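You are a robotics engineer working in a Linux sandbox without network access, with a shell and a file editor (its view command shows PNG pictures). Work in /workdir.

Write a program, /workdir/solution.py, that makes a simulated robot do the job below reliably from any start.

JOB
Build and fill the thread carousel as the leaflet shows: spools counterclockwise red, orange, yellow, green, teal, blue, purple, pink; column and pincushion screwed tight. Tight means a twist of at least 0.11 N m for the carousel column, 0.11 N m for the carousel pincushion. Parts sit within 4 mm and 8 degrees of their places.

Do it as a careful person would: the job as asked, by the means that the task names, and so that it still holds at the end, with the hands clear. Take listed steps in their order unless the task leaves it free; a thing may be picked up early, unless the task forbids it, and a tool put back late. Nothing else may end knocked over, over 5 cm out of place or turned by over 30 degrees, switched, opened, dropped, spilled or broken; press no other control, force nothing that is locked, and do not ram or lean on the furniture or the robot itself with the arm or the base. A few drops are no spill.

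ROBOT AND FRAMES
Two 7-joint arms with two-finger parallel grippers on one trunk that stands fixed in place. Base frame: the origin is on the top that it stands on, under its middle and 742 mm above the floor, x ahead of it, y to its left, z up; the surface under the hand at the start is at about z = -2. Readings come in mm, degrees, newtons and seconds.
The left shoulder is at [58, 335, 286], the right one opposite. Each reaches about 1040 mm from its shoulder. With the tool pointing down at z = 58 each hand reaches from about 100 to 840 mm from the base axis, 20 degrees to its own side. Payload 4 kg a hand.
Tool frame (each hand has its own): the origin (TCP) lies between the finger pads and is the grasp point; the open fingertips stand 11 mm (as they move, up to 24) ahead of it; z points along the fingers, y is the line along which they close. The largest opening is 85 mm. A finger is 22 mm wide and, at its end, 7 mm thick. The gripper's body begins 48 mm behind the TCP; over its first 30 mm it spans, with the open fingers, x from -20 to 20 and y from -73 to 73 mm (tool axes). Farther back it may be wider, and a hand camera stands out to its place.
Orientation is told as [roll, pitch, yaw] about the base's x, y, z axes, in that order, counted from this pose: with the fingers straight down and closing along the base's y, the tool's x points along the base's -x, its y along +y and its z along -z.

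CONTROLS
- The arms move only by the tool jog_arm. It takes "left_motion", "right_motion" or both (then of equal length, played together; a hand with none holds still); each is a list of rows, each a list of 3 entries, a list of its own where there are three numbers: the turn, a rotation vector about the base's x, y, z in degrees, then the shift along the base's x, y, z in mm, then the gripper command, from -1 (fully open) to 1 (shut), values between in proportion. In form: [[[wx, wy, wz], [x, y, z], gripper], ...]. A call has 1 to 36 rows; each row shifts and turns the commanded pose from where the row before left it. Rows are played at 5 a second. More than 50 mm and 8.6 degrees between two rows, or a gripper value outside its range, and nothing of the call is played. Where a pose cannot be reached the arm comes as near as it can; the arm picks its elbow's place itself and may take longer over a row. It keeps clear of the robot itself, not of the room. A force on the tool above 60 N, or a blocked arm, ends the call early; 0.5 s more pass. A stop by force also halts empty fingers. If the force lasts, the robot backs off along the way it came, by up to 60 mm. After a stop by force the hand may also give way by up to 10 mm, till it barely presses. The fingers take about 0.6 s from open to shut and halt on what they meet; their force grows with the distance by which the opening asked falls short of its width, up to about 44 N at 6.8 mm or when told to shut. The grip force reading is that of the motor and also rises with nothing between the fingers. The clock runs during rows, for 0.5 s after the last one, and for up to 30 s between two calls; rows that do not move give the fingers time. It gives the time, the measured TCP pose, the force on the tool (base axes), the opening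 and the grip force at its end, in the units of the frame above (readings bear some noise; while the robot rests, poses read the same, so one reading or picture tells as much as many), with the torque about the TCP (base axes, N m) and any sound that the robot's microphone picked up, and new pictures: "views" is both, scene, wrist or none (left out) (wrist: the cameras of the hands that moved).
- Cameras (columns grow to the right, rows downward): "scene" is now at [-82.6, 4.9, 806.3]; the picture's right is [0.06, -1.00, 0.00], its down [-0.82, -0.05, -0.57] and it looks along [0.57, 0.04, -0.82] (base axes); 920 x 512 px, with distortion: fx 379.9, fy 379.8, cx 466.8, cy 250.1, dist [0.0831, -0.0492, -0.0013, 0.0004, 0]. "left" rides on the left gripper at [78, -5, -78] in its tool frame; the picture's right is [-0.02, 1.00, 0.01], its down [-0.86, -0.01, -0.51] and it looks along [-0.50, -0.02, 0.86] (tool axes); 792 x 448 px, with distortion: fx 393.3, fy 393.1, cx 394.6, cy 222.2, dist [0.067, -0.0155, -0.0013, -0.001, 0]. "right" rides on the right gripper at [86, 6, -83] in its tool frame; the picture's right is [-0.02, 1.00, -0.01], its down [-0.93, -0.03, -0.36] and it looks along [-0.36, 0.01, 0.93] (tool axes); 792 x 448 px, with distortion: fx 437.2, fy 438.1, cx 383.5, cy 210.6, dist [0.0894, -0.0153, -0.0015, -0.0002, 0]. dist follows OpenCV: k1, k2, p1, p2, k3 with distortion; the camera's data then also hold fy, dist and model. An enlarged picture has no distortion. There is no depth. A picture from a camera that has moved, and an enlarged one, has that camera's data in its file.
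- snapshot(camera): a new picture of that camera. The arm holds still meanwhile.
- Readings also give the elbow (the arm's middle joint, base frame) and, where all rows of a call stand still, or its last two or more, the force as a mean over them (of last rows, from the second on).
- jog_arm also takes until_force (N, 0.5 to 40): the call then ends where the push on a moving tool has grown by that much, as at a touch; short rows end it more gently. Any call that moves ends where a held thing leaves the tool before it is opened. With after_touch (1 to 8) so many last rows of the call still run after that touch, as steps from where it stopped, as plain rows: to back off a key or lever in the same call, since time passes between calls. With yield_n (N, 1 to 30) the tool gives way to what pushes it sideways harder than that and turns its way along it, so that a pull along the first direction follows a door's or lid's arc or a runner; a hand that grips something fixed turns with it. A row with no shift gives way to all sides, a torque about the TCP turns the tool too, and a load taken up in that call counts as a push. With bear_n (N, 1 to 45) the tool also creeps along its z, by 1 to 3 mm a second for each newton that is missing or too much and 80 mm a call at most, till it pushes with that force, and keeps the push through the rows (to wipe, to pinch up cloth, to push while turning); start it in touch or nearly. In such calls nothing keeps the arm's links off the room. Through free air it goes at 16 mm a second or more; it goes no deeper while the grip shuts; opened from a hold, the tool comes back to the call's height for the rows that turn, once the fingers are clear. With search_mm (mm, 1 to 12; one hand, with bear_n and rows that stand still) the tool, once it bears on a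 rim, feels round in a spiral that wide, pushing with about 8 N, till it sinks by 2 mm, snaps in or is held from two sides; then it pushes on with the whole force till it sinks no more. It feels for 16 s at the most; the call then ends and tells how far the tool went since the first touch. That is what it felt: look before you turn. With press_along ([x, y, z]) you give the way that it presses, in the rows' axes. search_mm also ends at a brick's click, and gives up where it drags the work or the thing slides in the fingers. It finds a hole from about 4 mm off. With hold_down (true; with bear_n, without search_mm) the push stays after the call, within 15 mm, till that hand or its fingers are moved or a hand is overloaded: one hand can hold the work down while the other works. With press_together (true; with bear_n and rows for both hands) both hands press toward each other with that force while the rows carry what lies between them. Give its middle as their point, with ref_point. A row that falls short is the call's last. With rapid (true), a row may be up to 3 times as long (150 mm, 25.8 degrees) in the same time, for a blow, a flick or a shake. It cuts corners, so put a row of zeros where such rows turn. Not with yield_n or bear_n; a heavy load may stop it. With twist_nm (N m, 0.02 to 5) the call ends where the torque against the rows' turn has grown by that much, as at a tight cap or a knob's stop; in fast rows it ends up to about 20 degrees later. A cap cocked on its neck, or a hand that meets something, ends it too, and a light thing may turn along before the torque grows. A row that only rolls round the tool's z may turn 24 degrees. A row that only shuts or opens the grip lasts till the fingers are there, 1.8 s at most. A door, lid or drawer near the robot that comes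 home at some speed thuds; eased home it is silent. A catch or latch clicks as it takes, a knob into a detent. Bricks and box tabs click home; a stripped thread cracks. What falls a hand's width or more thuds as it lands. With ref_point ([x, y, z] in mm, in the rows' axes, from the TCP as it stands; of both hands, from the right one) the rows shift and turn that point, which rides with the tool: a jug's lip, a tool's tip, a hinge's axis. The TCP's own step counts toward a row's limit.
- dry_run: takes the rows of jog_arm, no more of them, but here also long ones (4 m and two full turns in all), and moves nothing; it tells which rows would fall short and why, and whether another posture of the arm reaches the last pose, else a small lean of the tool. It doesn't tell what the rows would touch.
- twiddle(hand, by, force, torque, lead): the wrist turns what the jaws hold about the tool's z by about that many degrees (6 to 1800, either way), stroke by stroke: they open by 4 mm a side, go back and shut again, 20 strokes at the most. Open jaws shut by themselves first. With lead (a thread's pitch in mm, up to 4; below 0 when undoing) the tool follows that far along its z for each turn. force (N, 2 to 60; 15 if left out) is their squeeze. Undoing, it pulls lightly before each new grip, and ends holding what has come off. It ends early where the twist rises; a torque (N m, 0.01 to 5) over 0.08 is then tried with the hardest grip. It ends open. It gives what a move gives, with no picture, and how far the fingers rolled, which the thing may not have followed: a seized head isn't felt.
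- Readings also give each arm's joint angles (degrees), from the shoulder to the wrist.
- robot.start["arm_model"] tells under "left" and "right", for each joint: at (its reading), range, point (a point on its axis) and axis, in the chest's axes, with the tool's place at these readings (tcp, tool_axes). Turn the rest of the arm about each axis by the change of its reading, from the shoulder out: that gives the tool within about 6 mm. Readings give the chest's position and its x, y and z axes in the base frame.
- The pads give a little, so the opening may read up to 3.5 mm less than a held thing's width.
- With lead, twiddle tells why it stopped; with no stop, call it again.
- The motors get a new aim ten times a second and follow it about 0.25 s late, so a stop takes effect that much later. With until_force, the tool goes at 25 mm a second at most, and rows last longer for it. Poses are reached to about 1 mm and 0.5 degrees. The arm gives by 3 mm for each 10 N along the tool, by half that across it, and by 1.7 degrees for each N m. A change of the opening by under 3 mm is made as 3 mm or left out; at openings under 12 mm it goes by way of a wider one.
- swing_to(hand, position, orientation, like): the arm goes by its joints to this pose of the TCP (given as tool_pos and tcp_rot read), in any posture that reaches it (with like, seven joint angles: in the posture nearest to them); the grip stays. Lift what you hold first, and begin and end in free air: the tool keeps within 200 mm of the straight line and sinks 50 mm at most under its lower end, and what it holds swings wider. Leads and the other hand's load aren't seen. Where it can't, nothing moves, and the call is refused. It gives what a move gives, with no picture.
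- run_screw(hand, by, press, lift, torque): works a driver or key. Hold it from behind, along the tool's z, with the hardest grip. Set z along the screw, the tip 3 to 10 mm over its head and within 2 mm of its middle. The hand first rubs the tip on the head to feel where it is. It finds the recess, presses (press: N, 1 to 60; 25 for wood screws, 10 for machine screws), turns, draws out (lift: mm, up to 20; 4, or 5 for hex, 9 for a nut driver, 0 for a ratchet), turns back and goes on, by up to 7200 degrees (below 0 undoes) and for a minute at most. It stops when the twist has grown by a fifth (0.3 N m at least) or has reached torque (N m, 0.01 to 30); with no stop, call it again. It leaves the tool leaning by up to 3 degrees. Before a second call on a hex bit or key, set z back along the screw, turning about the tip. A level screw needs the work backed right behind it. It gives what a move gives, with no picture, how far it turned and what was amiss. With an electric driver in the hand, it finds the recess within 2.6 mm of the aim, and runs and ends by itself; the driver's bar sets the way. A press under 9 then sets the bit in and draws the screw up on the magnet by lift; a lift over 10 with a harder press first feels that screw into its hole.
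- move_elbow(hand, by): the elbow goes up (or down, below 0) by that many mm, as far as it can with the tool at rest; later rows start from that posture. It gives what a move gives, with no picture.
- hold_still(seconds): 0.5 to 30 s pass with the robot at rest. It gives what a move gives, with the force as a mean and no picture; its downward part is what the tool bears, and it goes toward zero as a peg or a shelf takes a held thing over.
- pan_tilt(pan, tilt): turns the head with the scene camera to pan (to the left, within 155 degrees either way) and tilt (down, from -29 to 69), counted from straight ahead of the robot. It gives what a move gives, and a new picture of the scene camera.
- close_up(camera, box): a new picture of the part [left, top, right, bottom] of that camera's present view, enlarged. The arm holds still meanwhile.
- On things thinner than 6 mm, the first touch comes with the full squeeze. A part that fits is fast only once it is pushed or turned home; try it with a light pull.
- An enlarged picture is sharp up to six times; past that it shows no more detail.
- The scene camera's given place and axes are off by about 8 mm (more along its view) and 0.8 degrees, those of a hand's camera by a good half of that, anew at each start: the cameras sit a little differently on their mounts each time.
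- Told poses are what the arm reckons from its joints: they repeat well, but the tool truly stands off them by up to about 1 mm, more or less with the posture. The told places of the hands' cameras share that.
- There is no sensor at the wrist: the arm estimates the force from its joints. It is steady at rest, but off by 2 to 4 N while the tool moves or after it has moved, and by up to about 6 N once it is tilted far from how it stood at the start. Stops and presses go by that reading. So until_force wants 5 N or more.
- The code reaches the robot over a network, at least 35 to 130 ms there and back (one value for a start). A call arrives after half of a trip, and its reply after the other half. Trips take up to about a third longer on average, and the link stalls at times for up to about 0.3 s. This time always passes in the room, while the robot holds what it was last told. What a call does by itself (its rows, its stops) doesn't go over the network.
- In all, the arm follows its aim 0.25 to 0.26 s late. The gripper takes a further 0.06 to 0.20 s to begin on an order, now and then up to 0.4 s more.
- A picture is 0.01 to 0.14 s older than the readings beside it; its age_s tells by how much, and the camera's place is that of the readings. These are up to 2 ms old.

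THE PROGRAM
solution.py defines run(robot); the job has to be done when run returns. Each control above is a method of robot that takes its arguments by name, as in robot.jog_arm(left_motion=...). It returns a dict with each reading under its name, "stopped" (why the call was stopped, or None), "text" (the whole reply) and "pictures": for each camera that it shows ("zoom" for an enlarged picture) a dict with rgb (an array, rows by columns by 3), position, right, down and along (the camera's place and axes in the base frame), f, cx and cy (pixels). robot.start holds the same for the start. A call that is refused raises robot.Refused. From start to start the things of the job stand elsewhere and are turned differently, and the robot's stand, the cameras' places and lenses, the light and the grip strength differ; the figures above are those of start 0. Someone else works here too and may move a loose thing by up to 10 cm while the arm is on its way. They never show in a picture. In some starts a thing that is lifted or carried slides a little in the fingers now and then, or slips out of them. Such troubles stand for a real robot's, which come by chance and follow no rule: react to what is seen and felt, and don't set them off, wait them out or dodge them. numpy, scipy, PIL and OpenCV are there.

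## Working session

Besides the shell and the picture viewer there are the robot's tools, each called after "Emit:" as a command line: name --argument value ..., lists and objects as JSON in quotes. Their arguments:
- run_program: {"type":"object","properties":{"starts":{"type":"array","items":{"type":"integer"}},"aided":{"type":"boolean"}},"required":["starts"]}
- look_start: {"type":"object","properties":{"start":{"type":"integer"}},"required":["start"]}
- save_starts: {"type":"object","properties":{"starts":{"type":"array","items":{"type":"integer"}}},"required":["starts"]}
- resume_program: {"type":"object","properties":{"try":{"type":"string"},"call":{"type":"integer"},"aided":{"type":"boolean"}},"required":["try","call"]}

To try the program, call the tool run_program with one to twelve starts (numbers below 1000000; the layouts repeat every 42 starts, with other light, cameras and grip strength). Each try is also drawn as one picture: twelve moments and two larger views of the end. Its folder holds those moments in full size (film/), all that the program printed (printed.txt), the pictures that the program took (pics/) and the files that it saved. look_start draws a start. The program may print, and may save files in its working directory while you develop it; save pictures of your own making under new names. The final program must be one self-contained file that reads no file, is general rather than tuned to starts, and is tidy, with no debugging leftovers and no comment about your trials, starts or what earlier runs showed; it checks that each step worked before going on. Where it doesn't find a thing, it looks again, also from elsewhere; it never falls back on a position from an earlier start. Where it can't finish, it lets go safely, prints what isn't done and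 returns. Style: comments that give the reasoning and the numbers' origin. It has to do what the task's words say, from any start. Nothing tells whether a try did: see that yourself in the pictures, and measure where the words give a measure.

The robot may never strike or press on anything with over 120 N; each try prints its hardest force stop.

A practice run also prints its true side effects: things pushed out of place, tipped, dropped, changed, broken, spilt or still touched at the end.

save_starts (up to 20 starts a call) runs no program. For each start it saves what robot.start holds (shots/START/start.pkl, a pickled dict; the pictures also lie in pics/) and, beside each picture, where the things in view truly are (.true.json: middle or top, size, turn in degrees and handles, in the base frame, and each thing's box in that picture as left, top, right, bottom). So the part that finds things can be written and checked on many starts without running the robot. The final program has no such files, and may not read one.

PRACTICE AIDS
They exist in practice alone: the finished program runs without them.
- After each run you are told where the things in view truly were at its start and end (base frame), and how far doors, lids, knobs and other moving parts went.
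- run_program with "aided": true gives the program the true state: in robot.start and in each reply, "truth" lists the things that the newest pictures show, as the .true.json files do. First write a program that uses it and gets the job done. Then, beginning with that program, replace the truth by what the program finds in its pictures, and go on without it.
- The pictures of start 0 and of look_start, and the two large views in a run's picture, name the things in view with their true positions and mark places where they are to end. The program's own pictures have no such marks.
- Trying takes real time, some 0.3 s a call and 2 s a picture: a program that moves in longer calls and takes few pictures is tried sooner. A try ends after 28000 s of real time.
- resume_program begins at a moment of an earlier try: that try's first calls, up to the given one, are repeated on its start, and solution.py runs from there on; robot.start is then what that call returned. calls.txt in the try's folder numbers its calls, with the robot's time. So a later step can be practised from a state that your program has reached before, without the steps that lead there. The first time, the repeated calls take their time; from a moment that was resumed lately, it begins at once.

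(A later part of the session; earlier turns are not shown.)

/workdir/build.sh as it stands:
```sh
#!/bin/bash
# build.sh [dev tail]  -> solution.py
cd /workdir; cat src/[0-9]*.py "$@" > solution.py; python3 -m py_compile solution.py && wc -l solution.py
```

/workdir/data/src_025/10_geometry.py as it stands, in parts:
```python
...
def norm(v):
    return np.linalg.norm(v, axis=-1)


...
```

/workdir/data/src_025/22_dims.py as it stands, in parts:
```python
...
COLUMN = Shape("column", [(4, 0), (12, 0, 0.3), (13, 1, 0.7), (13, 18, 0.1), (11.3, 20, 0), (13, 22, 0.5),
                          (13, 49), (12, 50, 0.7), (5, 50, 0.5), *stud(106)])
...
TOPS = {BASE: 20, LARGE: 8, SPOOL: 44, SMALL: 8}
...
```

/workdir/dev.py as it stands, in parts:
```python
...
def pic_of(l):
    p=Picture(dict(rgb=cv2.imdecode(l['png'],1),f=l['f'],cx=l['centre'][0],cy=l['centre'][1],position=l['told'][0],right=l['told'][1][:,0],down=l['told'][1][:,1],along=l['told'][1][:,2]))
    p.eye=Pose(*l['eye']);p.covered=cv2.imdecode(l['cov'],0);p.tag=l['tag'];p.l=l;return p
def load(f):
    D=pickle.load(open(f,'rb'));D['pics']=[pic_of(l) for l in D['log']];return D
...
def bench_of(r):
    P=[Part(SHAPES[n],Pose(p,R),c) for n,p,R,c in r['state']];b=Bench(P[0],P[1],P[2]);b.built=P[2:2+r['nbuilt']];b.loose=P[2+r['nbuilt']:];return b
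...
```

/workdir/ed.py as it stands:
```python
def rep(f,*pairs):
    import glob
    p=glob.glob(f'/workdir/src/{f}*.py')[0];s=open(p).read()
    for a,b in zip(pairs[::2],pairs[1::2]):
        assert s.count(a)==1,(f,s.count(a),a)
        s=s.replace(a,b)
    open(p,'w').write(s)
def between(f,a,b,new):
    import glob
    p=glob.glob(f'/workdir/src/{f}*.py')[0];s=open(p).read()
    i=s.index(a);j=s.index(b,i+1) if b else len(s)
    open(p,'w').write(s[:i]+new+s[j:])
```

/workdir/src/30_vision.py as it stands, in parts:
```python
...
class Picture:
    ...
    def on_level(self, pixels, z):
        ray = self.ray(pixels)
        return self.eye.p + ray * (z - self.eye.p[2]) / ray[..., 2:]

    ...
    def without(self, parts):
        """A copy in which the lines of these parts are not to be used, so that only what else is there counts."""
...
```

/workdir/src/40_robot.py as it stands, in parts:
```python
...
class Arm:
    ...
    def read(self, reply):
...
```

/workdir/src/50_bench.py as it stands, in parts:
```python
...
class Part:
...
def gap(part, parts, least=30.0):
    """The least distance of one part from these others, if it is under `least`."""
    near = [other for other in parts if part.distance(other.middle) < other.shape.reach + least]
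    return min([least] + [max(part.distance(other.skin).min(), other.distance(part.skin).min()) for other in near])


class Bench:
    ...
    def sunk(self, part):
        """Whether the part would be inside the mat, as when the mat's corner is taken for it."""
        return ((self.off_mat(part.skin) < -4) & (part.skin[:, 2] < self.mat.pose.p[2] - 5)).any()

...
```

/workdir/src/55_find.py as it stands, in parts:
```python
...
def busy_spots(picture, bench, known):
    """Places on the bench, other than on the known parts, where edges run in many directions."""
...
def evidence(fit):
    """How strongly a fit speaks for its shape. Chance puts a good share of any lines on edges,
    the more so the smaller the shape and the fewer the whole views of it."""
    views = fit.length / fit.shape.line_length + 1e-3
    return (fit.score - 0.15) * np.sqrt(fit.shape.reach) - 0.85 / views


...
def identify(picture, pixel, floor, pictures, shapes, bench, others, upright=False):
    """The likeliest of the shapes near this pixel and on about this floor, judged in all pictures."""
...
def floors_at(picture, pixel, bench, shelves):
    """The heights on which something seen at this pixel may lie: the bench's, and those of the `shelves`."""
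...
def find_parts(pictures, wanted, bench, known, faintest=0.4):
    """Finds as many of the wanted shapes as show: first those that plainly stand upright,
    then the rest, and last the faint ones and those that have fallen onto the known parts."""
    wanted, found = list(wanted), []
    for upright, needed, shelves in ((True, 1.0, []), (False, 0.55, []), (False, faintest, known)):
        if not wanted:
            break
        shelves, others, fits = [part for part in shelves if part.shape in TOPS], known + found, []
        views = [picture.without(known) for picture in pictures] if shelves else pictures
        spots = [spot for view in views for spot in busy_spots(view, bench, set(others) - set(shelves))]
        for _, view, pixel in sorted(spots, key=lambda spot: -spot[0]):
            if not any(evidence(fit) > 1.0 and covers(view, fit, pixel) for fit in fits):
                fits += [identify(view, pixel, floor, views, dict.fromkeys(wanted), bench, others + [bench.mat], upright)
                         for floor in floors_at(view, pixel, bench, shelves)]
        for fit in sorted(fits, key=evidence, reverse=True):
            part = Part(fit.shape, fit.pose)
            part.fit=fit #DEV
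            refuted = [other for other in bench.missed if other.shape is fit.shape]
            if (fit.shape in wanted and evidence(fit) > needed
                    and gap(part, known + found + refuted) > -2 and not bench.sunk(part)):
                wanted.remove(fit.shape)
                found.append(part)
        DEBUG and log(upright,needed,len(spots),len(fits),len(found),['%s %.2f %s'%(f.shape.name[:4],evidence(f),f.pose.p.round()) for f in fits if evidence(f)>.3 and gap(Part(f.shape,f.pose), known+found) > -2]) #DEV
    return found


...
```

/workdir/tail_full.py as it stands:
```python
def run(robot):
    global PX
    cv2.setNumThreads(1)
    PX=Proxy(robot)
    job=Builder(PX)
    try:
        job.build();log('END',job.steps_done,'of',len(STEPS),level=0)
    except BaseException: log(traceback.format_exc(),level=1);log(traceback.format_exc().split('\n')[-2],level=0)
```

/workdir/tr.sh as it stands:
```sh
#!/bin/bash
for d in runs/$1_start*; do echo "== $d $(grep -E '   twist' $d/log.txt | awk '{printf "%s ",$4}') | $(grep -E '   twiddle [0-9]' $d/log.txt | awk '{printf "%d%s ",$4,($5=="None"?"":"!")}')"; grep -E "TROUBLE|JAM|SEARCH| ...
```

```bash
cd /workdir && export OMP_NUM_THREADS=1 OPENBLAS_NUM_THREADS=1; cat > t45.py <<'E'
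exec(open('dev.py').read())
cv2.setNumThreads(1)
r=pickle.load(open('data/surveys/029_start54_560.pkl','rb'));b=bench_of(r);P=[pic_of(l) for l in r['pics'][1:15]]
known=b.built;shelves=[p for p in known if p.shape in TOPS]
print(b.built[0].pose.p)
V=[p.without(known) for p in P]
others=b.parts
for i,v in enumerate(V):
  for s,_,px in busy_spots(v,b,set(others)-set(shelves)):
    for fl in floors_at(v,px,b,shelves):
      q=v.on_level(px,fl+8)
      if norm((q-b.built[0].pose.p)[:2])<100:
        t=time.time();f=identify(v,px,fl,V,[COLUMN],b,others+[b.mat]);print(i,round(s,2),q,f'{f.score:.2f} e{evidence(f):.2f}',f.pose.p,f.pose.axis,round(gap(Part(COLUMN,f.pose),known),1),f'{time.time()-t:.1f}s')
E
timeout 500 python3 t45.py
```

```text
[461.95 -50.56   6.43]
2 0.19 [508.86 -99.06  54.  ] 0.19 e-0.12 [ 464.03 -132.61  103.73] [-0.31  0.86 -0.39] -4.4 1.2s
2 0.17 [453.17   3.98  98.  ] 0.00 e-851.11 [379.23  13.28  90.12] [0.06 0.01 1.  ] 9.0 0.6s
2 0.17 [486.04   2.81  54.  ] 0.00 e-851.11 [413.39  13.55  46.06] [-0.03 -0.04  1.  ] -0.7 0.7s
2 0.32 [ 443.45 -108.23   98.  ] 0.10 e-1.00 [358.17 -58.96 101.04] [-0. -0.  1.] 15.1 1.1s
2 0.13 [437.12  17.66  54.  ] 0.00 e-851.11 [370.11 -14.07  46.03] [-0.01 -0.02  1.  ] -0.4 0.7s
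2 0.2 [436.69 -91.99  54.  ] 0.00 e-851.11 [483.48 -82.64  46.06] [-0.02 -0.03  1.  ] -0.8 0.7s
2 0.21 [ 414.22 -118.14   54.  ] 0.33 e0.86 [ 451.24 -112.51   88.74] [-0.26  0.89 -0.37] -6.2 1.3s
2 0.12 [409.78 -54.99  54.  ] 0.54 e2.33 [ 455.86 -108.86   91.86] [-0.33  0.85 -0.4 ] -5.9 1.3s
2 0.16 [407. -34.  54.] 0.54 e2.32 [ 455.85 -108.85   91.87] [-0.33  0.85 -0.4 ] -5.9 1.4s
2 0.11 [395.85 -96.95  54.  ] 0.54 e2.33 [ 455.86 -108.85   91.86] [-0.33  0.85 -0.4 ] -5.9 1.4s
2 0.13 [390.18 -25.89  54.  ] 0.08 e-1.03 [357.92 -65.77  96.31] [ 0.95 -0.02 -0.31] -12.4 1.3s
2 0.17 [385.46 -74.53  54.  ] 0.15 e-0.68 [ 447.09 -114.16   63.1 ] [-0.37  0.93  0.04] -11.8 1.2s
3 0.09 [517.79 -47.36  54.  ] 0.27 e-2.72 [ 429.99 -115.12   64.11] [0.97 0.25 0.03] -12.6 0.8s
3 0.14 [508.39 -98.72  54.  ] 0.00 e-851.11 [ 525.97 -121.91   46.14] [-0.07 -0.01  1.  ] -1.1 0.6s
3 0.11 [460.56  14.85  98.  ] 0.00 e-851.11 [452.98 -30.85  90.04] [0.01 0.04 1.  ] 10.6 0.5s
3 0.13 [452.73   3.09  98.  ] 0.00 e-851.11 [381.78  12.96  90.08] [-0.02  0.05  1.  ] 7.3 0.5s
3 0.13 [485.58   1.86  54.  ] 0.28 e-1.22 [405.82  32.04  52.3 ] [ 0.19 -0.97  0.13] -12.7 0.8s
3 0.26 [ 444.77 -106.79   98.  ] 0.00 e-851.11 [444.43 -76.48  90.04] [ 0.04 -0.01  1.  ] 8.3 0.6s
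3 0.14 [474.55 -93.59  54.  ] 0.00 e-851.11 [484.06 -81.88  46.06] [-0.02 -0.04  1.  ] -0.9 0.6s
3 0.15 [409.55 -74.08  98.  ] 0.00 e-851.11 [444.22 -76.28  90.06] [ 0.04 -0.01  1.  ] 8.3 0.5s
3 0.15 [439.72 -80.09  54.  ] 0.00 e-851.11 [484.06 -81.88  46.06] [-0.02 -0.04  1.  ] -0.9 0.6s
3 0.08 [437.75  18.06  54.  ] 0.22 e-2.42 [414.89  15.15  82.23] [ 0.98  0.01 -0.18] -12.7 0.7s
3 0.16 [ 411.11 -119.82   54.  ] 0.00 e-851.11 [455.74 -92.51  46.07] [ 0.01 -0.05  1.  ] -1.0 0.5s
3 0.12 [407.16 -34.21  54.  ] 0.27 e0.35 [ 452.56 -112.85   85.48] [-0.29  0.9  -0.32] -5.6 1.1s
4 0.2 [ 413.1  -118.71   54.  ] 0.08 e-1.13 [437.17 -29.91  63.08] [-0.2  -0.98 -0.07] -12.4 1.2s
8 0.13 [496.31 -47.89  54.  ] 0.55 e2.42 [ 455.9  -108.88   91.84] [-0.33  0.85 -0.4 ] -5.8 1.1s
8 0.15 [486.74 -65.47  54.  ] 0.55 e2.42 [ 455.9  -108.92   91.9 ] [-0.33  0.85 -0.4 ] -5.9 1.2s
8 0.1 [469.06 -79.35  54.  ] 0.55 e2.43 [ 455.9  -108.91   91.9 ] [-0.33  0.85 -0.4 ] -5.9 1.2s
8 0.21 [442.72  -7.74  54.  ] 0.19 e-0.34 [414.23  26.11  56.26] [ 0.21 -0.98  0.05] -8.3 1.0s
8 0.23 [ 451.54 -121.27   54.  ] 0.51 e2.19 [ 455.83 -108.79   91.85] [-0.34  0.85 -0.4 ] -6.2 1.2s
8 0.21 [432.52 -67.21  54.  ] 0.54 e2.36 [ 455.87 -108.91   91.97] [-0.33  0.85 -0.4 ] -6.0 1.2s
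8 0.24 [423.31 -20.16  54.  ] 0.54 e2.37 [ 455.87 -108.9    91.96] [-0.33  0.85 -0.4 ] -6.0 1.2s
8 0.14 [413.88 -75.13  54.  ] 0.55 e2.42 [ 455.9  -108.92   91.9 ] [-0.33  0.85 -0.4 ] -5.9 1.2s
8 0.23 [408.45 -30.58  54.  ] 0.20 e-0.28 [414.24  26.2   56.22] [ 0.21 -0.98  0.05] -8.3 1.0s
8 0.18 [396.13 -78.45  54.  ] 0.20 e-0.27 [414.25  26.22  56.26] [ 0.21 -0.98  0.05] -8.3 1.0s
9 0.11 [537.06 -32.91  54.  ] 0.00 e-851.11 [547.98  -6.9   46.18] [-0.08 -0.04  1.  ] -1.0 0.6s
9 0.11 [538.45 -49.01  54.  ] 0.00 e-851.11 [543.09  -7.99  46.11] [-0.06  0.01  1.  ] -1.0 0.6s
9 0.16 [529.92 -97.21  54.  ] 0.00 e-851.11 [531.75 -80.94  46.02] [-0.02 -0.02  1.  ] -12.5 0.6s
9 0.16 [504.96   3.54  54.  ] 0.00 e-851.11 [539.76  -7.1   46.06] [ 0.03 -0.02  1.  ] -0.7 0.6s
9 0.16 [ 509.95 -117.91   54.  ] 0.00 e-851.11 [558.38 -75.14  46.26] [ 0.08 -0.09  0.99] 0.4 0.6s
9 0.11 [485.49 -78.51  54.  ] 0.00 e-851.11 [533.7  -81.86  45.99] [0.   0.01 1.  ] -12.2 0.6s
9 0.14 [ 488.54 -116.46   54.  ] 0.00 e-851.11 [557.34 -78.08  46.13] [ 0.05 -0.04  1.  ] -0.0 0.6s
12 0.13 [ 518.05 -105.07   54.  ] 0.00 e-851.11 [ 532.26 -109.7    45.99] [-0.02  0.01  1.  ] -2.2 0.6s
12 0.12 [ 484.43 -132.98   54.  ] 0.00 e-851.11 [ 532.32 -109.65   46.  ] [-0.02  0.01  1.  ] -2.2 0.5s
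12 0.08 [ 457.61 -126.85   54.  ] 0.00 e-851.11 [ 500.91 -134.79   46.04] [-0.01  0.03  1.  ] -0.8 0.5s
12 0.12 [ 412.53 -127.26   13.4 ] 0.00 e-851.11 [ 481.27 -125.04    5.46] [ 0.02 -0.02  1.  ] -11.4 0.5s
12 0.12 [ 440.1  -136.28   54.  ] 0.00 e-851.11 [ 501.71 -134.03   45.76] [-0.02 -0.01  1.  ] -1.1 0.5s
12 0.11 [535.74 -43.13  54.  ] 0.00 e-851.11 [ 532.58 -109.17   45.98] [-0.02 -0.    1.  ] -2.3 0.5s
12 0.19 [446.05 -71.4   54.  ] 0.00 e-851.11 [480.91 -29.35  46.26] [-0.09 -0.02  1.  ] -3.8 0.5s
12 0.25 [ 465.28 -103.11   99.  ] 0.00 e-851.11 [ 539.11 -123.84   91.05] [ 0.03 -0.03  1.  ] 14.2 0.5s
12 0.25 [433.18 -80.72  54.  ] 0.00 e-851.11 [ 534.46 -106.58   46.16] [-0.06 -0.05  1.  ] -3.1 0.5s
12 0.1 [513.47 -45.78  98.  ] 0.00 e-851.11 [ 545.07 -122.94   90.05] [ 0.03 -0.03  1.  ] 16.4 0.5s
12 0.1 [495.72  -8.03  54.  ] 0.00 e-851.11 [478.83 -27.68  46.11] [-0.06 -0.04  1.  ] -4.0 0.5s
12 0.29 [408.9  -41.77  54.  ] 0.56 e2.56 [ 455.7  -108.55   92.01] [-0.33  0.86 -0.4 ] -5.8 1.1s
12 0.11 [444.78   0.34  54.  ] 0.00 e-851.11 [470.38 -29.45  46.04] [ 0.   -0.03  1.  ] -8.5 0.6s
13 0.09 [418.    23.12  54.  ] 0.00 e-851.11 [399.52  26.07  45.99] [0.01 0.01 1.  ] -0.3 0.5s
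13 0.1 [434.22  30.07  54.  ] 0.49 e1.95 [ 456.33 -109.04   91.13] [-0.35  0.86 -0.36] -3.3 1.0s
13 0.08 [453.78  31.72  98.  ] 0.00 e-851.11 [441.18 -21.12  90.25] [0.06 0.07 1.  ] 8.7 0.5s
13 0.08 [483.91  17.71  54.  ] 0.00 e-851.11 [426.04  30.15  46.05] [-0.04 -0.01  1.  ] -3.0 0.5s
13 0.43 [449.73 -84.17  54.  ] 0.54 e2.34 [ 455.9  -108.91   91.94] [-0.33  0.85 -0.4 ] -6.0 1.1s
13 0.09 [511.85 -37.23  54.  ] 0.00 e-851.11 [433.3  -14.19  46.21] [ 0.02 -0.07  1.  ] -0.9 0.6s
13 0.1 [504.82 -85.72  54.  ] 0.11 e-1.28 [ 469.15 -111.76   79.1 ] [ 0.85 -0.53  0.01] -11.9 1.0s
13 0.13 [ 473.21 -130.83   54.  ] 0.08 e-1.42 [454.1  -99.37  46.36] [0. 0. 1.] -0.2 1.0s
```

```bash
cd /workdir && python3 - <<'E'
from ed import *
rep('55','''            if (fit.shape in wanted and evidence(fit) > needed
                    and gap(part, known + found + refuted) > -2 and not bench.sunk(part)):''','''            overlap = 8 if fit.shape is COLUMN else 2  # its spindle is 8 mm slimmer than the cylinder round it
            if (fit.shape in wanted and evidence(fit) > needed
                    and gap(part, known + found + refuted) > -overlap and not bench.sunk(part)):''')
E
cat tail_x.py; ./build.sh devlib.py tail_full.py
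```

```text
def run(robot):
    global PX
    cv2.setNumThreads(1)
    PX=Proxy(robot);job=Builder(PX)
    do_step=Builder.do_step
    def step(self,index):
        if index<2: return do_step(self,index)
        way=level(-90*np.sign(job.deck.middle[1]));p0=job.deck.middle
        for k in range(8):
            for arm in job.arms:
                if tool:=plan_shove(arm,job.bench,way): job.shove(arm,tool,way);break
            log('deck',job.deck.middle-p0,level=0)
            if norm(job.deck.middle-p0)>70: break
        job.park()
        for arm in job.arms:
          try:
            wrist=arm.shoulder+[340,0,290]
            elbow=arm.posture(Pose(wrist-UP*HAND,DOWN))[0];fore=unit(wrist-elbow)
            def at(up,side):
                z=turn(UP*side)@turn([0,-up,0])@fore;return Pose(wrist+HAND*z,attitude(180,-z))
            arm.swing_to(at(-15,0),HOME_JOINTS)
            for u,s in ((-8,8),(-3,10),(-1,5),(0,0),(0,-5),(-1,-10),(-3,-20),(-10,-20),(-25,-10)):
                arm.go(at(u,s));log(u,s,arm.joints,level=1)
            arm.go(arm.home);log('home',arm.joints,arm.tool.p,level=0)
            arm.unwind();log('unwound',arm.joints,level=0)
          except robot.Refused as e: log('refused',e,level=0)
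        raise SystemExit
    Builder.do_step=step
    try: job.build()
    except SystemExit: pass
    except BaseException: log(traceback.format_exc()[-400:],level=0)
2037 solution.py
```

Emit:
run_program --starts '[126,127,129,130,131,134,135,138,140,142]' --aided true

```text
start 126: the program ran to its end; ended at 1331 s after 625 calls; force stops 0; side effects: none; picture: runs/030_start126/film.png
truly, at the start (base frame, mm): carousel base middle [407.0, -19.0, 46.0], turned 122.0 degrees; bearing ring middle [630.0, -262.0, 11.0], turned -20.0 degrees; large turntable middle [444.0, -276.0, 28.0], turned -177.0 degrees; carousel spool middle [597.0, 48.0, 30.0], turned 64.0 degrees; carousel spool middle [560.0, 210.0, 30.0], turned -107.0 degrees; carousel spool middle [438.0, 265.0, 30.0], turned 94.0 degrees; carousel spool middle [347.0, 265.0, 30.0], turned -146.0 degrees; carousel spool middle [585.0, 371.0, 30.0], turned -50.0 degrees; carousel spool middle [631.0, 324.0, 13.0], turned -93.0 degrees; carousel spool middle [310.0, 160.0, 30.0], turned -163.0 degrees; carousel spool middle [536.0, 276.0, 30.0], turned 98.0 degrees; small turntable middle [386.0, 362.0, 22.0], turned 81.0 degrees; carousel bobbin middle [595.0, -217.0, 14.0], turned -145.0 degrees; carousel thimble middle [584.0, -4.0, 19.0], turned -95.0 degrees; carousel bobbin middle [366.0, -167.0, 14.0], turned 46.0 degrees; carousel thimble middle [613.0, 98.0, 9.0], turned 166.0 degrees
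truly, at the end (base frame, mm): carousel base middle [407.0, -19.0, 46.0], turned 118.0 degrees; large turntable middle [407.0, -19.0, 60.0], turned -149.0 degrees; carousel spool middle [423.0, 47.0, 71.0], turned 80.0 degrees; carousel spool middle [372.0, 39.0, 71.0], turned -131.0 degrees; carousel spool middle [342.0, -2.0, 71.0], turned 21.0 degrees; carousel spool middle [349.0, -54.0, 71.0], turned 170.0 degrees; carousel spool middle [390.0, -85.0, 71.0], turned -115.0 degrees; carousel spool middle [442.0, -78.0, 71.0], turned -108.0 degrees; carousel spool middle [474.0, -36.0, 71.0], turned 143.0 degrees; carousel spool middle [465.0, 16.0, 71.0], turned 65.0 degrees; small turntable middle [407.0, -19.0, 135.0], turned 28.0 degrees; carousel bobbin middle [405.0, -63.0, 135.0], turned -108.0 degrees; carousel thimble middle [409.0, 24.0, 140.0], turned -38.0 degrees; carousel bobbin middle [370.0, 4.0, 135.0], turned 63.0 degrees; carousel thimble middle [444.0, -42.0, 140.0], turned 152.0 degrees; carousel bobbin middle [446.0, 1.0, 135.0], turned 56.0 degrees
[625] END 20 of 20

start 127: the program ran to its end; ended at 1341 s after 614 calls; force stops 0; side effects: none; picture: runs/030_start127/film.png
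truly, at the start (base frame, mm): carousel base middle [424.0, 61.0, 41.0], turned -92.0 degrees; bearing ring middle [592.0, -242.0, 10.0], turned 63.0 degrees; large turntable middle [415.0, -172.0, 24.0], turned 41.0 degrees; carousel spool middle [651.0, 398.0, 26.0], turned -1.0 degrees; carousel spool middle [588.0, 329.0, 26.0], turned -155.0 degrees; carousel spool middle [513.0, 516.0, 9.0], turned -5.0 degrees; carousel spool middle [522.0, 193.0, 26.0], turned -85.0 degrees; carousel spool middle [633.0, 215.0, 26.0], turned -43.0 degrees; carousel spool middle [634.0, 120.0, 26.0], turned 150.0 degrees; carousel spool middle [474.0, 375.0, 26.0], turned 26.0 degrees; carousel spool middle [668.0, 37.0, 9.0], turned -106.0 degrees; small turntable middle [385.0, 409.0, 18.0], turned -176.0 degrees; carousel bobbin middle [353.0, -32.0, 10.0], turned 178.0 degrees; carousel thimble middle [646.0, 254.0, 15.0], turned 166.0 degrees; carousel bobbin middle [608.0, -60.0, 10.0], turned 110.0 degrees; carousel thimble middle [373.0, 213.0, 15.0], turned 143.0 degrees
truly, at the end (base frame, mm): carousel base middle [425.0, 61.0, 41.0], turned -95.0 degrees; large turntable middle [425.0, 61.0, 56.0], turned 64.0 degrees; carousel spool middle [489.0, 84.0, 67.0], turned -40.0 degrees; carousel spool middle [454.0, 123.0, 67.0], turned 179.0 degrees; carousel spool middle [403.0, 125.0, 67.0], turned -68.0 degrees; carousel spool middle [363.0, 91.0, 67.0], turned -173.0 degrees; carousel spool middle [360.0, 39.0, 67.0], turned -125.0 degrees; carousel spool middle [394.0, 0.0, 67.0], turned 128.0 degrees; carousel spool middle [447.0, -3.0, 67.0], turned -27.0 degrees; carousel spool middle [486.0, 31.0, 67.0], turned 82.0 degrees; small turntable middle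 [425.0, 62.0, 131.0], turned 127.0 degrees; carousel bobbin middle [408.0, 22.0, 131.0], turned 146.0 degrees; carousel thimble middle [451.0, 27.0, 136.0], turned 123.0 degrees; carousel bobbin middle [398.0, 96.0, 131.0], turned 106.0 degrees; carousel thimble middle [441.0, 102.0, 136.0], turned 149.0 degrees; carousel bobbin middle [468.0, 68.0, 131.0], turned 162.0 degrees
[614] END 20 of 20

start 129: the program ran to its end; ended at 1206 s after 555 calls; force stops 0; side effects: none; picture: runs/030_start129/film.png
truly, at the start (base frame, mm): carousel base middle [502.0, 80.0, 44.0], turned -99.0 degrees; bearing ring middle [660.0, -192.0, 10.0], turned -117.0 degrees; large turntable middle [440.0, -182.0, 27.0], turned 49.0 degrees; carousel spool middle [512.0, 298.0, 29.0], turned -4.0 degrees; carousel spool middle [594.0, 412.0, 29.0], turned -49.0 degrees; carousel spool middle [572.0, 222.0, 29.0], turned -115.0 degrees; carousel spool middle [505.0, 457.0, 29.0], turned -141.0 degrees; carousel spool middle [356.0, 253.0, 29.0], turned 2.0 degrees; carousel spool middle [568.0, 355.0, 29.0], turned 170.0 degrees; carousel spool middle [578.0, 454.0, 29.0], turned 130.0 degrees; carousel spool middle [440.0, 324.0, 29.0], turned -56.0 degrees; small turntable middle [400.0, 422.0, 21.0], turned 18.0 degrees; carousel bobbin middle [344.0, -11.0, 8.0], turned 38.0 degrees; carousel thimble middle [430.0, 206.0, 18.0], turned -112.0 degrees; carousel bobbin middle [548.0, -85.0, 13.0], turned -153.0 degrees; carousel thimble middle [383.0, 306.0, 18.0], turned 3.0 degrees
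truly, at the end (base frame, mm): carousel base middle [502.0, 80.0, 44.0], turned -107.0 degrees; large turntable middle [502.0, 80.0, 59.0], turned 66.0 degrees; carousel spool middle [531.0, 143.0, 70.0], turned -27.0 degrees; carousel spool middle [478.0, 144.0, 70.0], turned -85.0 degrees; carousel spool middle [440.0, 109.0, 70.0], turned -120.0 degrees; carousel spool middle [439.0, 56.0, 70.0], turned 154.0 degrees; carousel spool middle [474.0, 18.0, 70.0], turned -23.0 degrees; carousel spool middle [526.0, 17.0, 70.0], turned 124.0 degrees; carousel spool middle [564.0, 52.0, 70.0], turned 113.0 degrees; carousel spool middle [565.0, 104.0, 70.0], turned -102.0 degrees; small turntable middle [502.0, 80.0, 134.0], turned -37.0 degrees; carousel bobbin middle [462.0, 63.0, 134.0], turned -40.0 degrees; carousel thimble middle [543.0, 97.0, 139.0], turned -159.0 degrees; carousel bobbin middle [537.0, 54.0, 134.0], turned -144.0 degrees; carousel thimble middle [497.0, 37.0, 139.0], turned 85.0 degrees; carousel bobbin middle [508.0, 124.0, 134.0], turned -151.0 degrees
[555] END 20 of 20

start 130: the program ran to its end; ended at 1211 s after 558 calls; force stops 0; side effects: none; picture: runs/030_start130/film.png
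truly, at the start (base frame, mm): carousel base middle [453.0, 61.0, 41.0], turned -91.0 degrees; bearing ring middle [408.0, -135.0, 10.0], turned -14.0 degrees; large turntable middle [477.0, -251.0, 24.0], turned 156.0 degrees; carousel spool middle [591.0, 284.0, 26.0], turned 45.0 degrees; carousel spool middle [367.0, -43.0, 26.0], turned 69.0 degrees; carousel spool middle [578.0, 244.0, 26.0], turned -112.0 degrees; carousel spool middle [560.0, 177.0, 26.0], turned 178.0 degrees; carousel spool middle [462.0, 206.0, 26.0], turned -121.0 degrees; carousel spool middle [470.0, 360.0, 26.0], turned -98.0 degrees; carousel spool middle [502.0, 348.0, 26.0], turned -79.0 degrees; carousel spool middle [551.0, 357.0, 26.0], turned -124.0 degrees; small turntable middle [326.0, 352.0, 18.0], turned -80.0 degrees; carousel bobbin middle [359.0, -113.0, 10.0], turned 19.0 degrees; carousel thimble middle [342.0, 150.0, 15.0], turned 112.0 degrees; carousel bobbin middle [453.0, -140.0, 10.0], turned -43.0 degrees; carousel thimble middle [644.0, -180.0, 15.0], turned -162.0 degrees
truly, at the end (base frame, mm): carousel base middle [453.0, 62.0, 41.0], turned -94.0 degrees; bearing ring middle [453.0, 62.0, 30.0], turned 3.0 degrees; large turntable middle [453.0, 62.0, 56.0], turned -165.0 degrees; carousel spool middle [487.0, 120.0, 67.0], turned 23.0 degrees; carousel spool middle [436.0, 127.0, 67.0], turned 106.0 degrees; carousel spool middle [394.0, 96.0, 67.0], turned -135.0 degrees; carousel spool middle [387.0, 45.0, 67.0], turned 129.0 degrees; carousel spool middle [418.0, 3.0, 67.0], turned -145.0 degrees; carousel spool middle [470.0, -4.0, 67.0], turned -141.0 degrees; carousel spool middle [512.0, 28.0, 67.0], turned -82.0 degrees; carousel spool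 middle [519.0, 79.0, 67.0], turned 174.0 degrees; small turntable middle [452.0, 62.0, 131.0], turned -113.0 degrees; carousel bobbin middle [496.0, 67.0, 131.0], turned 45.0 degrees; carousel thimble middle [469.0, 102.0, 136.0], turned 78.0 degrees; carousel bobbin middle [426.0, 98.0, 131.0], turned -17.0 degrees; carousel thimble middle [409.0, 57.0, 136.0], turned -165.0 degrees
[558] END 20 of 20

start 131: the program ran to its end; ended at 1398 s after 633 calls; force stops 0; side effects: none; picture: runs/030_start131/film.png
truly, at the start (base frame, mm): carousel base middle [598.0, 23.0, 39.0], turned -98.0 degrees; bearing ring middle [633.0, -361.0, 7.0], turned 11.0 degrees; large turntable middle [448.0, -295.0, 21.0], turned -6.0 degrees; carousel spool middle [480.0, 228.0, 23.0], turned -69.0 degrees; carousel spool middle [479.0, 98.0, 23.0], turned -68.0 degrees; carousel spool middle [402.0, 179.0, 23.0], turned -180.0 degrees; carousel spool middle [343.0, 52.0, 6.0], turned 88.0 degrees; carousel spool middle [623.0, 118.0, 23.0], turned 85.0 degrees; carousel spool middle [537.0, 358.0, 23.0], turned -154.0 degrees; carousel spool middle [525.0, 293.0, 23.0], turned 86.0 degrees; carousel spool middle [654.0, 277.0, 23.0], turned 112.0 degrees; small turntable middle [434.0, 357.0, 15.0], turned 65.0 degrees; carousel bobbin middle [645.0, -257.0, 7.0], turned -27.0 degrees; carousel thimble middle [643.0, 389.0, 0.0], turned 166.0 degrees; carousel bobbin middle [354.0, -159.0, 1.0], turned 83.0 degrees; carousel thimble middle [418.0, 222.0, 12.0], turned -38.0 degrees
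truly, at the end (base frame, mm): carousel base middle [598.0, 23.0, 39.0], turned -101.0 degrees; bearing ring middle [597.0, 23.0, 27.0], turned 47.0 degrees; large turntable middle [598.0, 23.0, 53.0], turned 23.0 degrees; carousel spool middle [623.0, 86.0, 64.0], turned -81.0 degrees; carousel spool middle [572.0, 85.0, 64.0], turned -59.0 degrees; carousel spool middle [535.0, 49.0, 64.0], turned 137.0 degrees; carousel spool middle [535.0, -3.0, 64.0], turned 145.0 degrees; carousel spool middle [571.0, -40.0, 64.0], turned 71.0 degrees; carousel spool middle [624.0, -40.0, 64.0], turned 175.0 degrees; carousel spool middle [661.0, -3.0, 64.0], turned 93.0 degrees; carousel spool middle [661.0, 49.0, 64.0], turned 68.0 degrees; small turntable middle [598.0, 23.0, 128.0], turned 27.0 degrees; carousel bobbin middle [561.0, 46.0, 128.0], turned -39.0 degrees; carousel thimble middle [635.0, -1.0, 133.0], turned 76.0 degrees; carousel bobbin middle [596.0, -21.0, 128.0], turned 169.0 degrees; carousel thimble middle [559.0, 2.0, 133.0], turned 9.0 degrees
[633] END 20 of 20

start 134: the program ran to its end; ended at 1285 s after 606 calls; force stops 0; side effects: none; picture: runs/030_start134/film.png
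truly, at the start (base frame, mm): carousel base middle [457.0, -19.0, 45.0], turned 89.0 degrees; bearing ring middle [619.0, -314.0, 13.0], turned 92.0 degrees; large turntable middle [459.0, -278.0, 27.0], turned 41.0 degrees; carousel spool middle [518.0, 220.0, 29.0], turned 40.0 degrees; carousel spool middle [553.0, 287.0, 29.0], turned 134.0 degrees; carousel spool middle [342.0, 163.0, 29.0], turned -170.0 degrees; carousel spool middle [567.0, 127.0, 29.0], turned -142.0 degrees; carousel spool middle [556.0, 381.0, 12.0], turned 10.0 degrees; carousel spool middle [620.0, -35.0, 29.0], turned -67.0 degrees; carousel spool middle [605.0, 183.0, 29.0], turned -104.0 degrees; carousel spool middle [622.0, 46.0, 29.0], turned 161.0 degrees; small turntable middle [414.0, 335.0, 21.0], turned 98.0 degrees; carousel bobbin middle [330.0, 57.0, 8.0], turned -151.0 degrees; carousel thimble middle [410.0, 97.0, 18.0], turned 82.0 degrees; carousel bobbin middle [358.0, -91.0, 13.0], turned 170.0 degrees; carousel thimble middle [461.0, 95.0, 18.0], turned 92.0 degrees
truly, at the end (base frame, mm): carousel base middle [456.0, -18.0, 45.0], turned 83.0 degrees; large turntable middle [456.0, -18.0, 59.0], turned 69.0 degrees; carousel spool middle [481.0, 45.0, 70.0], turned 16.0 degrees; carousel spool middle [428.0, 44.0, 70.0], turned 101.0 degrees; carousel spool middle [393.0, 7.0, 70.0], turned 126.0 degrees; carousel spool middle [394.0, -46.0, 70.0], turned 164.0 degrees; carousel spool middle [431.0, -81.0, 70.0], turned 6.0 degrees; carousel spool middle [484.0, -80.0, 70.0], turned -72.0 degrees; carousel spool middle [519.0, -42.0, 70.0], turned -88.0 degrees; carousel spool middle [518.0, 10.0, 70.0], turned 129.0 degrees; small turntable middle [456.0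, -18.0, 134.0], turned 51.0 degrees; carousel bobbin middle [471.0, -59.0, 134.0], turned 83.0 degrees; carousel thimble middle [428.0, -52.0, 139.0], turned 95.0 degrees; carousel bobbin middle [413.0, -11.0, 134.0], turned 155.0 degrees; carousel thimble middle [440.0, 23.0, 139.0], turned 154.0 degrees; carousel bobbin middle [483.0, 16.0, 134.0], turned -157.0 degrees
[606] END 20 of 20

start 135: the program ran to its end; ended at 1371 s after 598 calls; force stops 0; side effects: none; picture: runs/030_start135/film.png
truly, at the start (base frame, mm): carousel base middle [557.0, -37.0, 42.0], turned 58.0 degrees; bearing ring middle [602.0, -405.0, 10.0], turned 57.0 degrees; large turntable middle [476.0, -300.0, 24.0], turned -163.0 degrees; carousel spool middle [530.0, 305.0, 26.0], turned 91.0 degrees; carousel spool middle [627.0, 223.0, 26.0], turned 33.0 degrees; carousel spool middle [686.0, 116.0, 9.0], turned -80.0 degrees; carousel spool middle [545.0, 196.0, 26.0], turned 80.0 degrees; carousel spool middle [635.0, 293.0, 26.0], turned -126.0 degrees; carousel spool middle [527.0, 125.0, 26.0], turned -49.0 degrees; carousel spool middle [440.0, 144.0, 26.0], turned 152.0 degrees; carousel spool middle [457.0, 299.0, 26.0], turned -112.0 degrees; small turntable middle [343.0, 277.0, 17.0], turned 2.0 degrees; carousel bobbin middle [599.0, -231.0, 10.0], turned -144.0 degrees; carousel thimble middle [377.0, -47.0, 15.0], turned 112.0 degrees; carousel bobbin middle [661.0, -396.0, 10.0], turned 125.0 degrees; carousel thimble middle [389.0, -113.0, 15.0], turned -180.0 degrees
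truly, at the end (base frame, mm): carousel base middle [557.0, -37.0, 42.0], turned 52.0 degrees; large turntable middle [557.0, -37.0, 56.0], turned -150.0 degrees; carousel spool middle [616.0, -3.0, 67.0], turned 55.0 degrees; carousel spool middle [575.0, 28.0, 67.0], turned 7.0 degrees; carousel spool middle [523.0, 22.0, 67.0], turned -96.0 degrees; carousel spool middle [492.0, -19.0, 67.0], turned 15.0 degrees; carousel spool middle [499.0, -71.0, 67.0], turned -157.0 degrees; carousel spool middle [540.0, -103.0, 67.0], turned -74.0 degrees; carousel spool middle [591.0, -96.0, 67.0], turned 138.0 degrees; carousel spool middle [623.0, -55.0, 67.0], turned 172.0 degrees; small turntable middle [557.0, -37.0, 131.0], turned -127.0 degrees; carousel bobbin middle [600.0, -43.0, 131.0], turned -142.0 degrees; carousel thimble middle [574.0, -77.0, 136.0], turned 6.0 degrees; carousel bobbin middle [540.0, 3.0, 131.0], turned 99.0 degrees; carousel thimble middle [583.0, -3.0, 136.0], turned -165.0 degrees; carousel bobbin middle [530.0, -72.0, 131.0], turned -125.0 degrees
[598] END 20 of 20

start 138: the program ran to its end; ended at 1231 s after 571 calls; force stops 0; side effects: none; picture: runs/030_start138/film.png
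truly, at the start (base frame, mm): carousel base middle [462.0, -50.0, 42.0], turned 91.0 degrees; bearing ring middle [607.0, -300.0, 8.0], turned -15.0 degrees; large turntable middle [412.0, -294.0, 25.0], turned 119.0 degrees; carousel spool middle [631.0, 151.0, 27.0], turned -160.0 degrees; carousel spool middle [607.0, 203.0, 27.0], turned 159.0 degrees; carousel spool middle [631.0, 43.0, 27.0], turned 119.0 degrees; carousel spool middle [521.0, 134.0, 27.0], turned 51.0 degrees; carousel spool middle [588.0, 319.0, 27.0], turned -164.0 degrees; carousel spool middle [622.0, -37.0, 27.0], turned -136.0 degrees; carousel spool middle [424.0, 63.0, 27.0], turned -28.0 degrees; carousel spool middle [633.0, 260.0, 27.0], turned -34.0 degrees; small turntable middle [463.0, 287.0, 19.0], turned 145.0 degrees; carousel bobbin middle [592.0, 74.0, 11.0], turned 103.0 degrees; carousel thimble middle [373.0, 55.0, 16.0], turned 22.0 degrees; carousel bobbin middle [474.0, -182.0, 11.0], turned 96.0 degrees; carousel thimble middle [404.0, -171.0, 16.0], turned -16.0 degrees
truly, at the end (base frame, mm): carousel base middle [462.0, -49.0, 42.0], turned 85.0 degrees; large turntable middle [462.0, -49.0, 57.0], turned 144.0 degrees; carousel spool middle [502.0, 6.0, 68.0], turned 175.0 degrees; carousel spool middle [451.0, 17.0, 68.0], turned 123.0 degrees; carousel spool middle [407.0, -10.0, 68.0], turned 134.0 degrees; carousel spool middle [395.0, -61.0, 68.0], turned 16.0 degrees; carousel spool middle [422.0, -105.0, 68.0], turned 140.0 degrees; carousel spool middle [473.0, -116.0, 68.0], turned -132.0 degrees; carousel spool middle [517.0, -89.0, 68.0], turned -13.0 degrees; carousel spool middle [529.0, -39.0, 68.0], turned -89.0 degrees; small turntable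 middle [462.0, -50.0, 132.0], turned 104.0 degrees; carousel bobbin middle [504.0, -62.0, 132.0], turned 77.0 degrees; carousel thimble middle [473.0, -92.0, 137.0], turned -14.0 degrees; carousel bobbin middle [451.0, -8.0, 132.0], turned -172.0 degrees; carousel thimble middle [494.0, -20.0, 137.0], turned -2.0 degrees; carousel bobbin middle [430.0, -80.0, 132.0], turned -170.0 degrees
[571] END 20 of 20

start 140: the program ran to its end; ended at 1219 s after 576 calls; force stops 0; side effects: none; picture: runs/030_start140/film.png
truly, at the start (base frame, mm): carousel base middle [440.0, 65.0, 41.0], turned 102.0 degrees; bearing ring middle [696.0, -155.0, 7.0], turned -77.0 degrees; large turntable middle [516.0, -194.0, 24.0], turned 155.0 degrees; carousel spool middle [392.0, 249.0, 26.0], turned 179.0 degrees; carousel spool middle [475.0, 263.0, 26.0], turned -39.0 degrees; carousel spool middle [525.0, 432.0, 26.0], turned -179.0 degrees; carousel spool middle [568.0, 180.0, 26.0], turned -78.0 degrees; carousel spool middle [553.0, 334.0, 26.0], turned -109.0 degrees; carousel spool middle [607.0, 442.0, 26.0], turned -87.0 degrees; carousel spool middle [613.0, 377.0, 26.0], turned 148.0 degrees; carousel spool middle [547.0, 270.0, 26.0], turned -17.0 degrees; small turntable middle [393.0, 416.0, 18.0], turned 169.0 degrees; carousel bobbin middle [677.0, 88.0, 4.0], turned -90.0 degrees; carousel thimble middle [478.0, 217.0, 15.0], turned 95.0 degrees; carousel bobbin middle [384.0, 166.0, 10.0], turned 162.0 degrees; carousel thimble middle [521.0, -56.0, 15.0], turned 12.0 degrees
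truly, at the end (base frame, mm): large turntable middle [440.0, 66.0, 56.0], turned -173.0 degrees; carousel spool middle [482.0, 120.0, 67.0], turned 154.0 degrees; carousel spool middle [433.0, 133.0, 67.0], turned -58.0 degrees; carousel spool middle [387.0, 108.0, 67.0], turned 176.0 degrees; carousel spool middle [373.0, 58.0, 67.0], turned -122.0 degrees; carousel spool middle [398.0, 13.0, 67.0], turned -155.0 degrees; carousel spool middle [448.0, -2.0, 67.0], turned -142.0 degrees; carousel spool middle [493.0, 24.0, 67.0], turned 134.0 degrees; carousel spool middle [508.0, 74.0, 67.0], turned -66.0 degrees; small turntable middle [440.0, 66.0, 131.0], turned 115.0 degrees; carousel bobbin middle [415.0, 30.0, 131.0], turned -67.0 degrees; carousel thimble middle [465.0, 101.0, 136.0], turned 0.0 degrees; carousel bobbin middle [422.0, 105.0, 131.0], turned 159.0 degrees; carousel thimble middle [397.0, 69.0, 136.0], turned 56.0 degrees; carousel bobbin middle [484.0, 62.0, 131.0], turned -29.0 degrees; carousel thimble middle [459.0, 26.0, 136.0], turned 127.0 degrees
[576] END 20 of 20

start 142: the program ran to its end; ended at 1279 s after 584 calls; force stops 0; side effects: none; picture: runs/030_start142/film.png
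truly, at the start (base frame, mm): carousel base middle [476.0, 42.0, 38.0], turned 0.0 degrees; bearing ring middle [573.0, -296.0, 7.0], turned -29.0 degrees; large turntable middle [400.0, -238.0, 21.0], turned 55.0 degrees; carousel spool middle [585.0, 36.0, 23.0], turned 84.0 degrees; carousel spool middle [496.0, 455.0, 5.0], turned 4.0 degrees; carousel spool middle [468.0, 250.0, 23.0], turned -4.0 degrees; carousel spool middle [482.0, 384.0, 23.0], turned 166.0 degrees; carousel spool middle [393.0, 255.0, 23.0], turned 54.0 degrees; carousel spool middle [582.0, 255.0, 23.0], turned 105.0 degrees; carousel spool middle [528.0, 281.0, 23.0], turned 152.0 degrees; carousel spool middle [551.0, 370.0, 23.0], turned -75.0 degrees; small turntable middle [341.0, 358.0, 15.0], turned 139.0 degrees; carousel bobbin middle [447.0, 190.0, 7.0], turned 110.0 degrees; carousel thimble middle [607.0, -63.0, 0.0], turned 96.0 degrees; carousel bobbin middle [535.0, -125.0, 7.0], turned -178.0 degrees; carousel thimble middle [379.0, 164.0, 12.0], turned -121.0 degrees
truly, at the end (base frame, mm): carousel base middle [476.0, 42.0, 38.0], turned -4.0 degrees; large turntable middle [476.0, 42.0, 53.0], turned 83.0 degrees; carousel spool middle [530.0, 85.0, 64.0], turned 80.0 degrees; carousel spool middle [484.0, 110.0, 64.0], turned -105.0 degrees; carousel spool middle [433.0, 95.0, 64.0], turned -23.0 degrees; carousel spool middle [408.0, 50.0, 64.0], turned 81.0 degrees; carousel spool middle [423.0, 0.0, 64.0], turned 21.0 degrees; carousel spool middle [468.0, -26.0, 64.0], turned 70.0 degrees; carousel spool middle [518.0, -10.0, 64.0], turned 123.0 degrees; carousel spool middle [544.0, 34.0, 64.0], turned -148.0 degrees; small turntable middle [476.0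, 42.0, 128.0], turned 94.0 degrees; carousel bobbin middle [515.0, 23.0, 128.0], turned 104.0 degrees; carousel thimble middle [479.0, -1.0, 133.0], turned -49.0 degrees; carousel bobbin middle [439.0, 18.0, 128.0], turned 107.0 degrees; carousel thimble middle [511.0, 67.0, 133.0], turned -67.0 degrees; carousel bobbin middle [472.0, 86.0, 128.0], turned 38.0 degrees
[584] END 20 of 20
```

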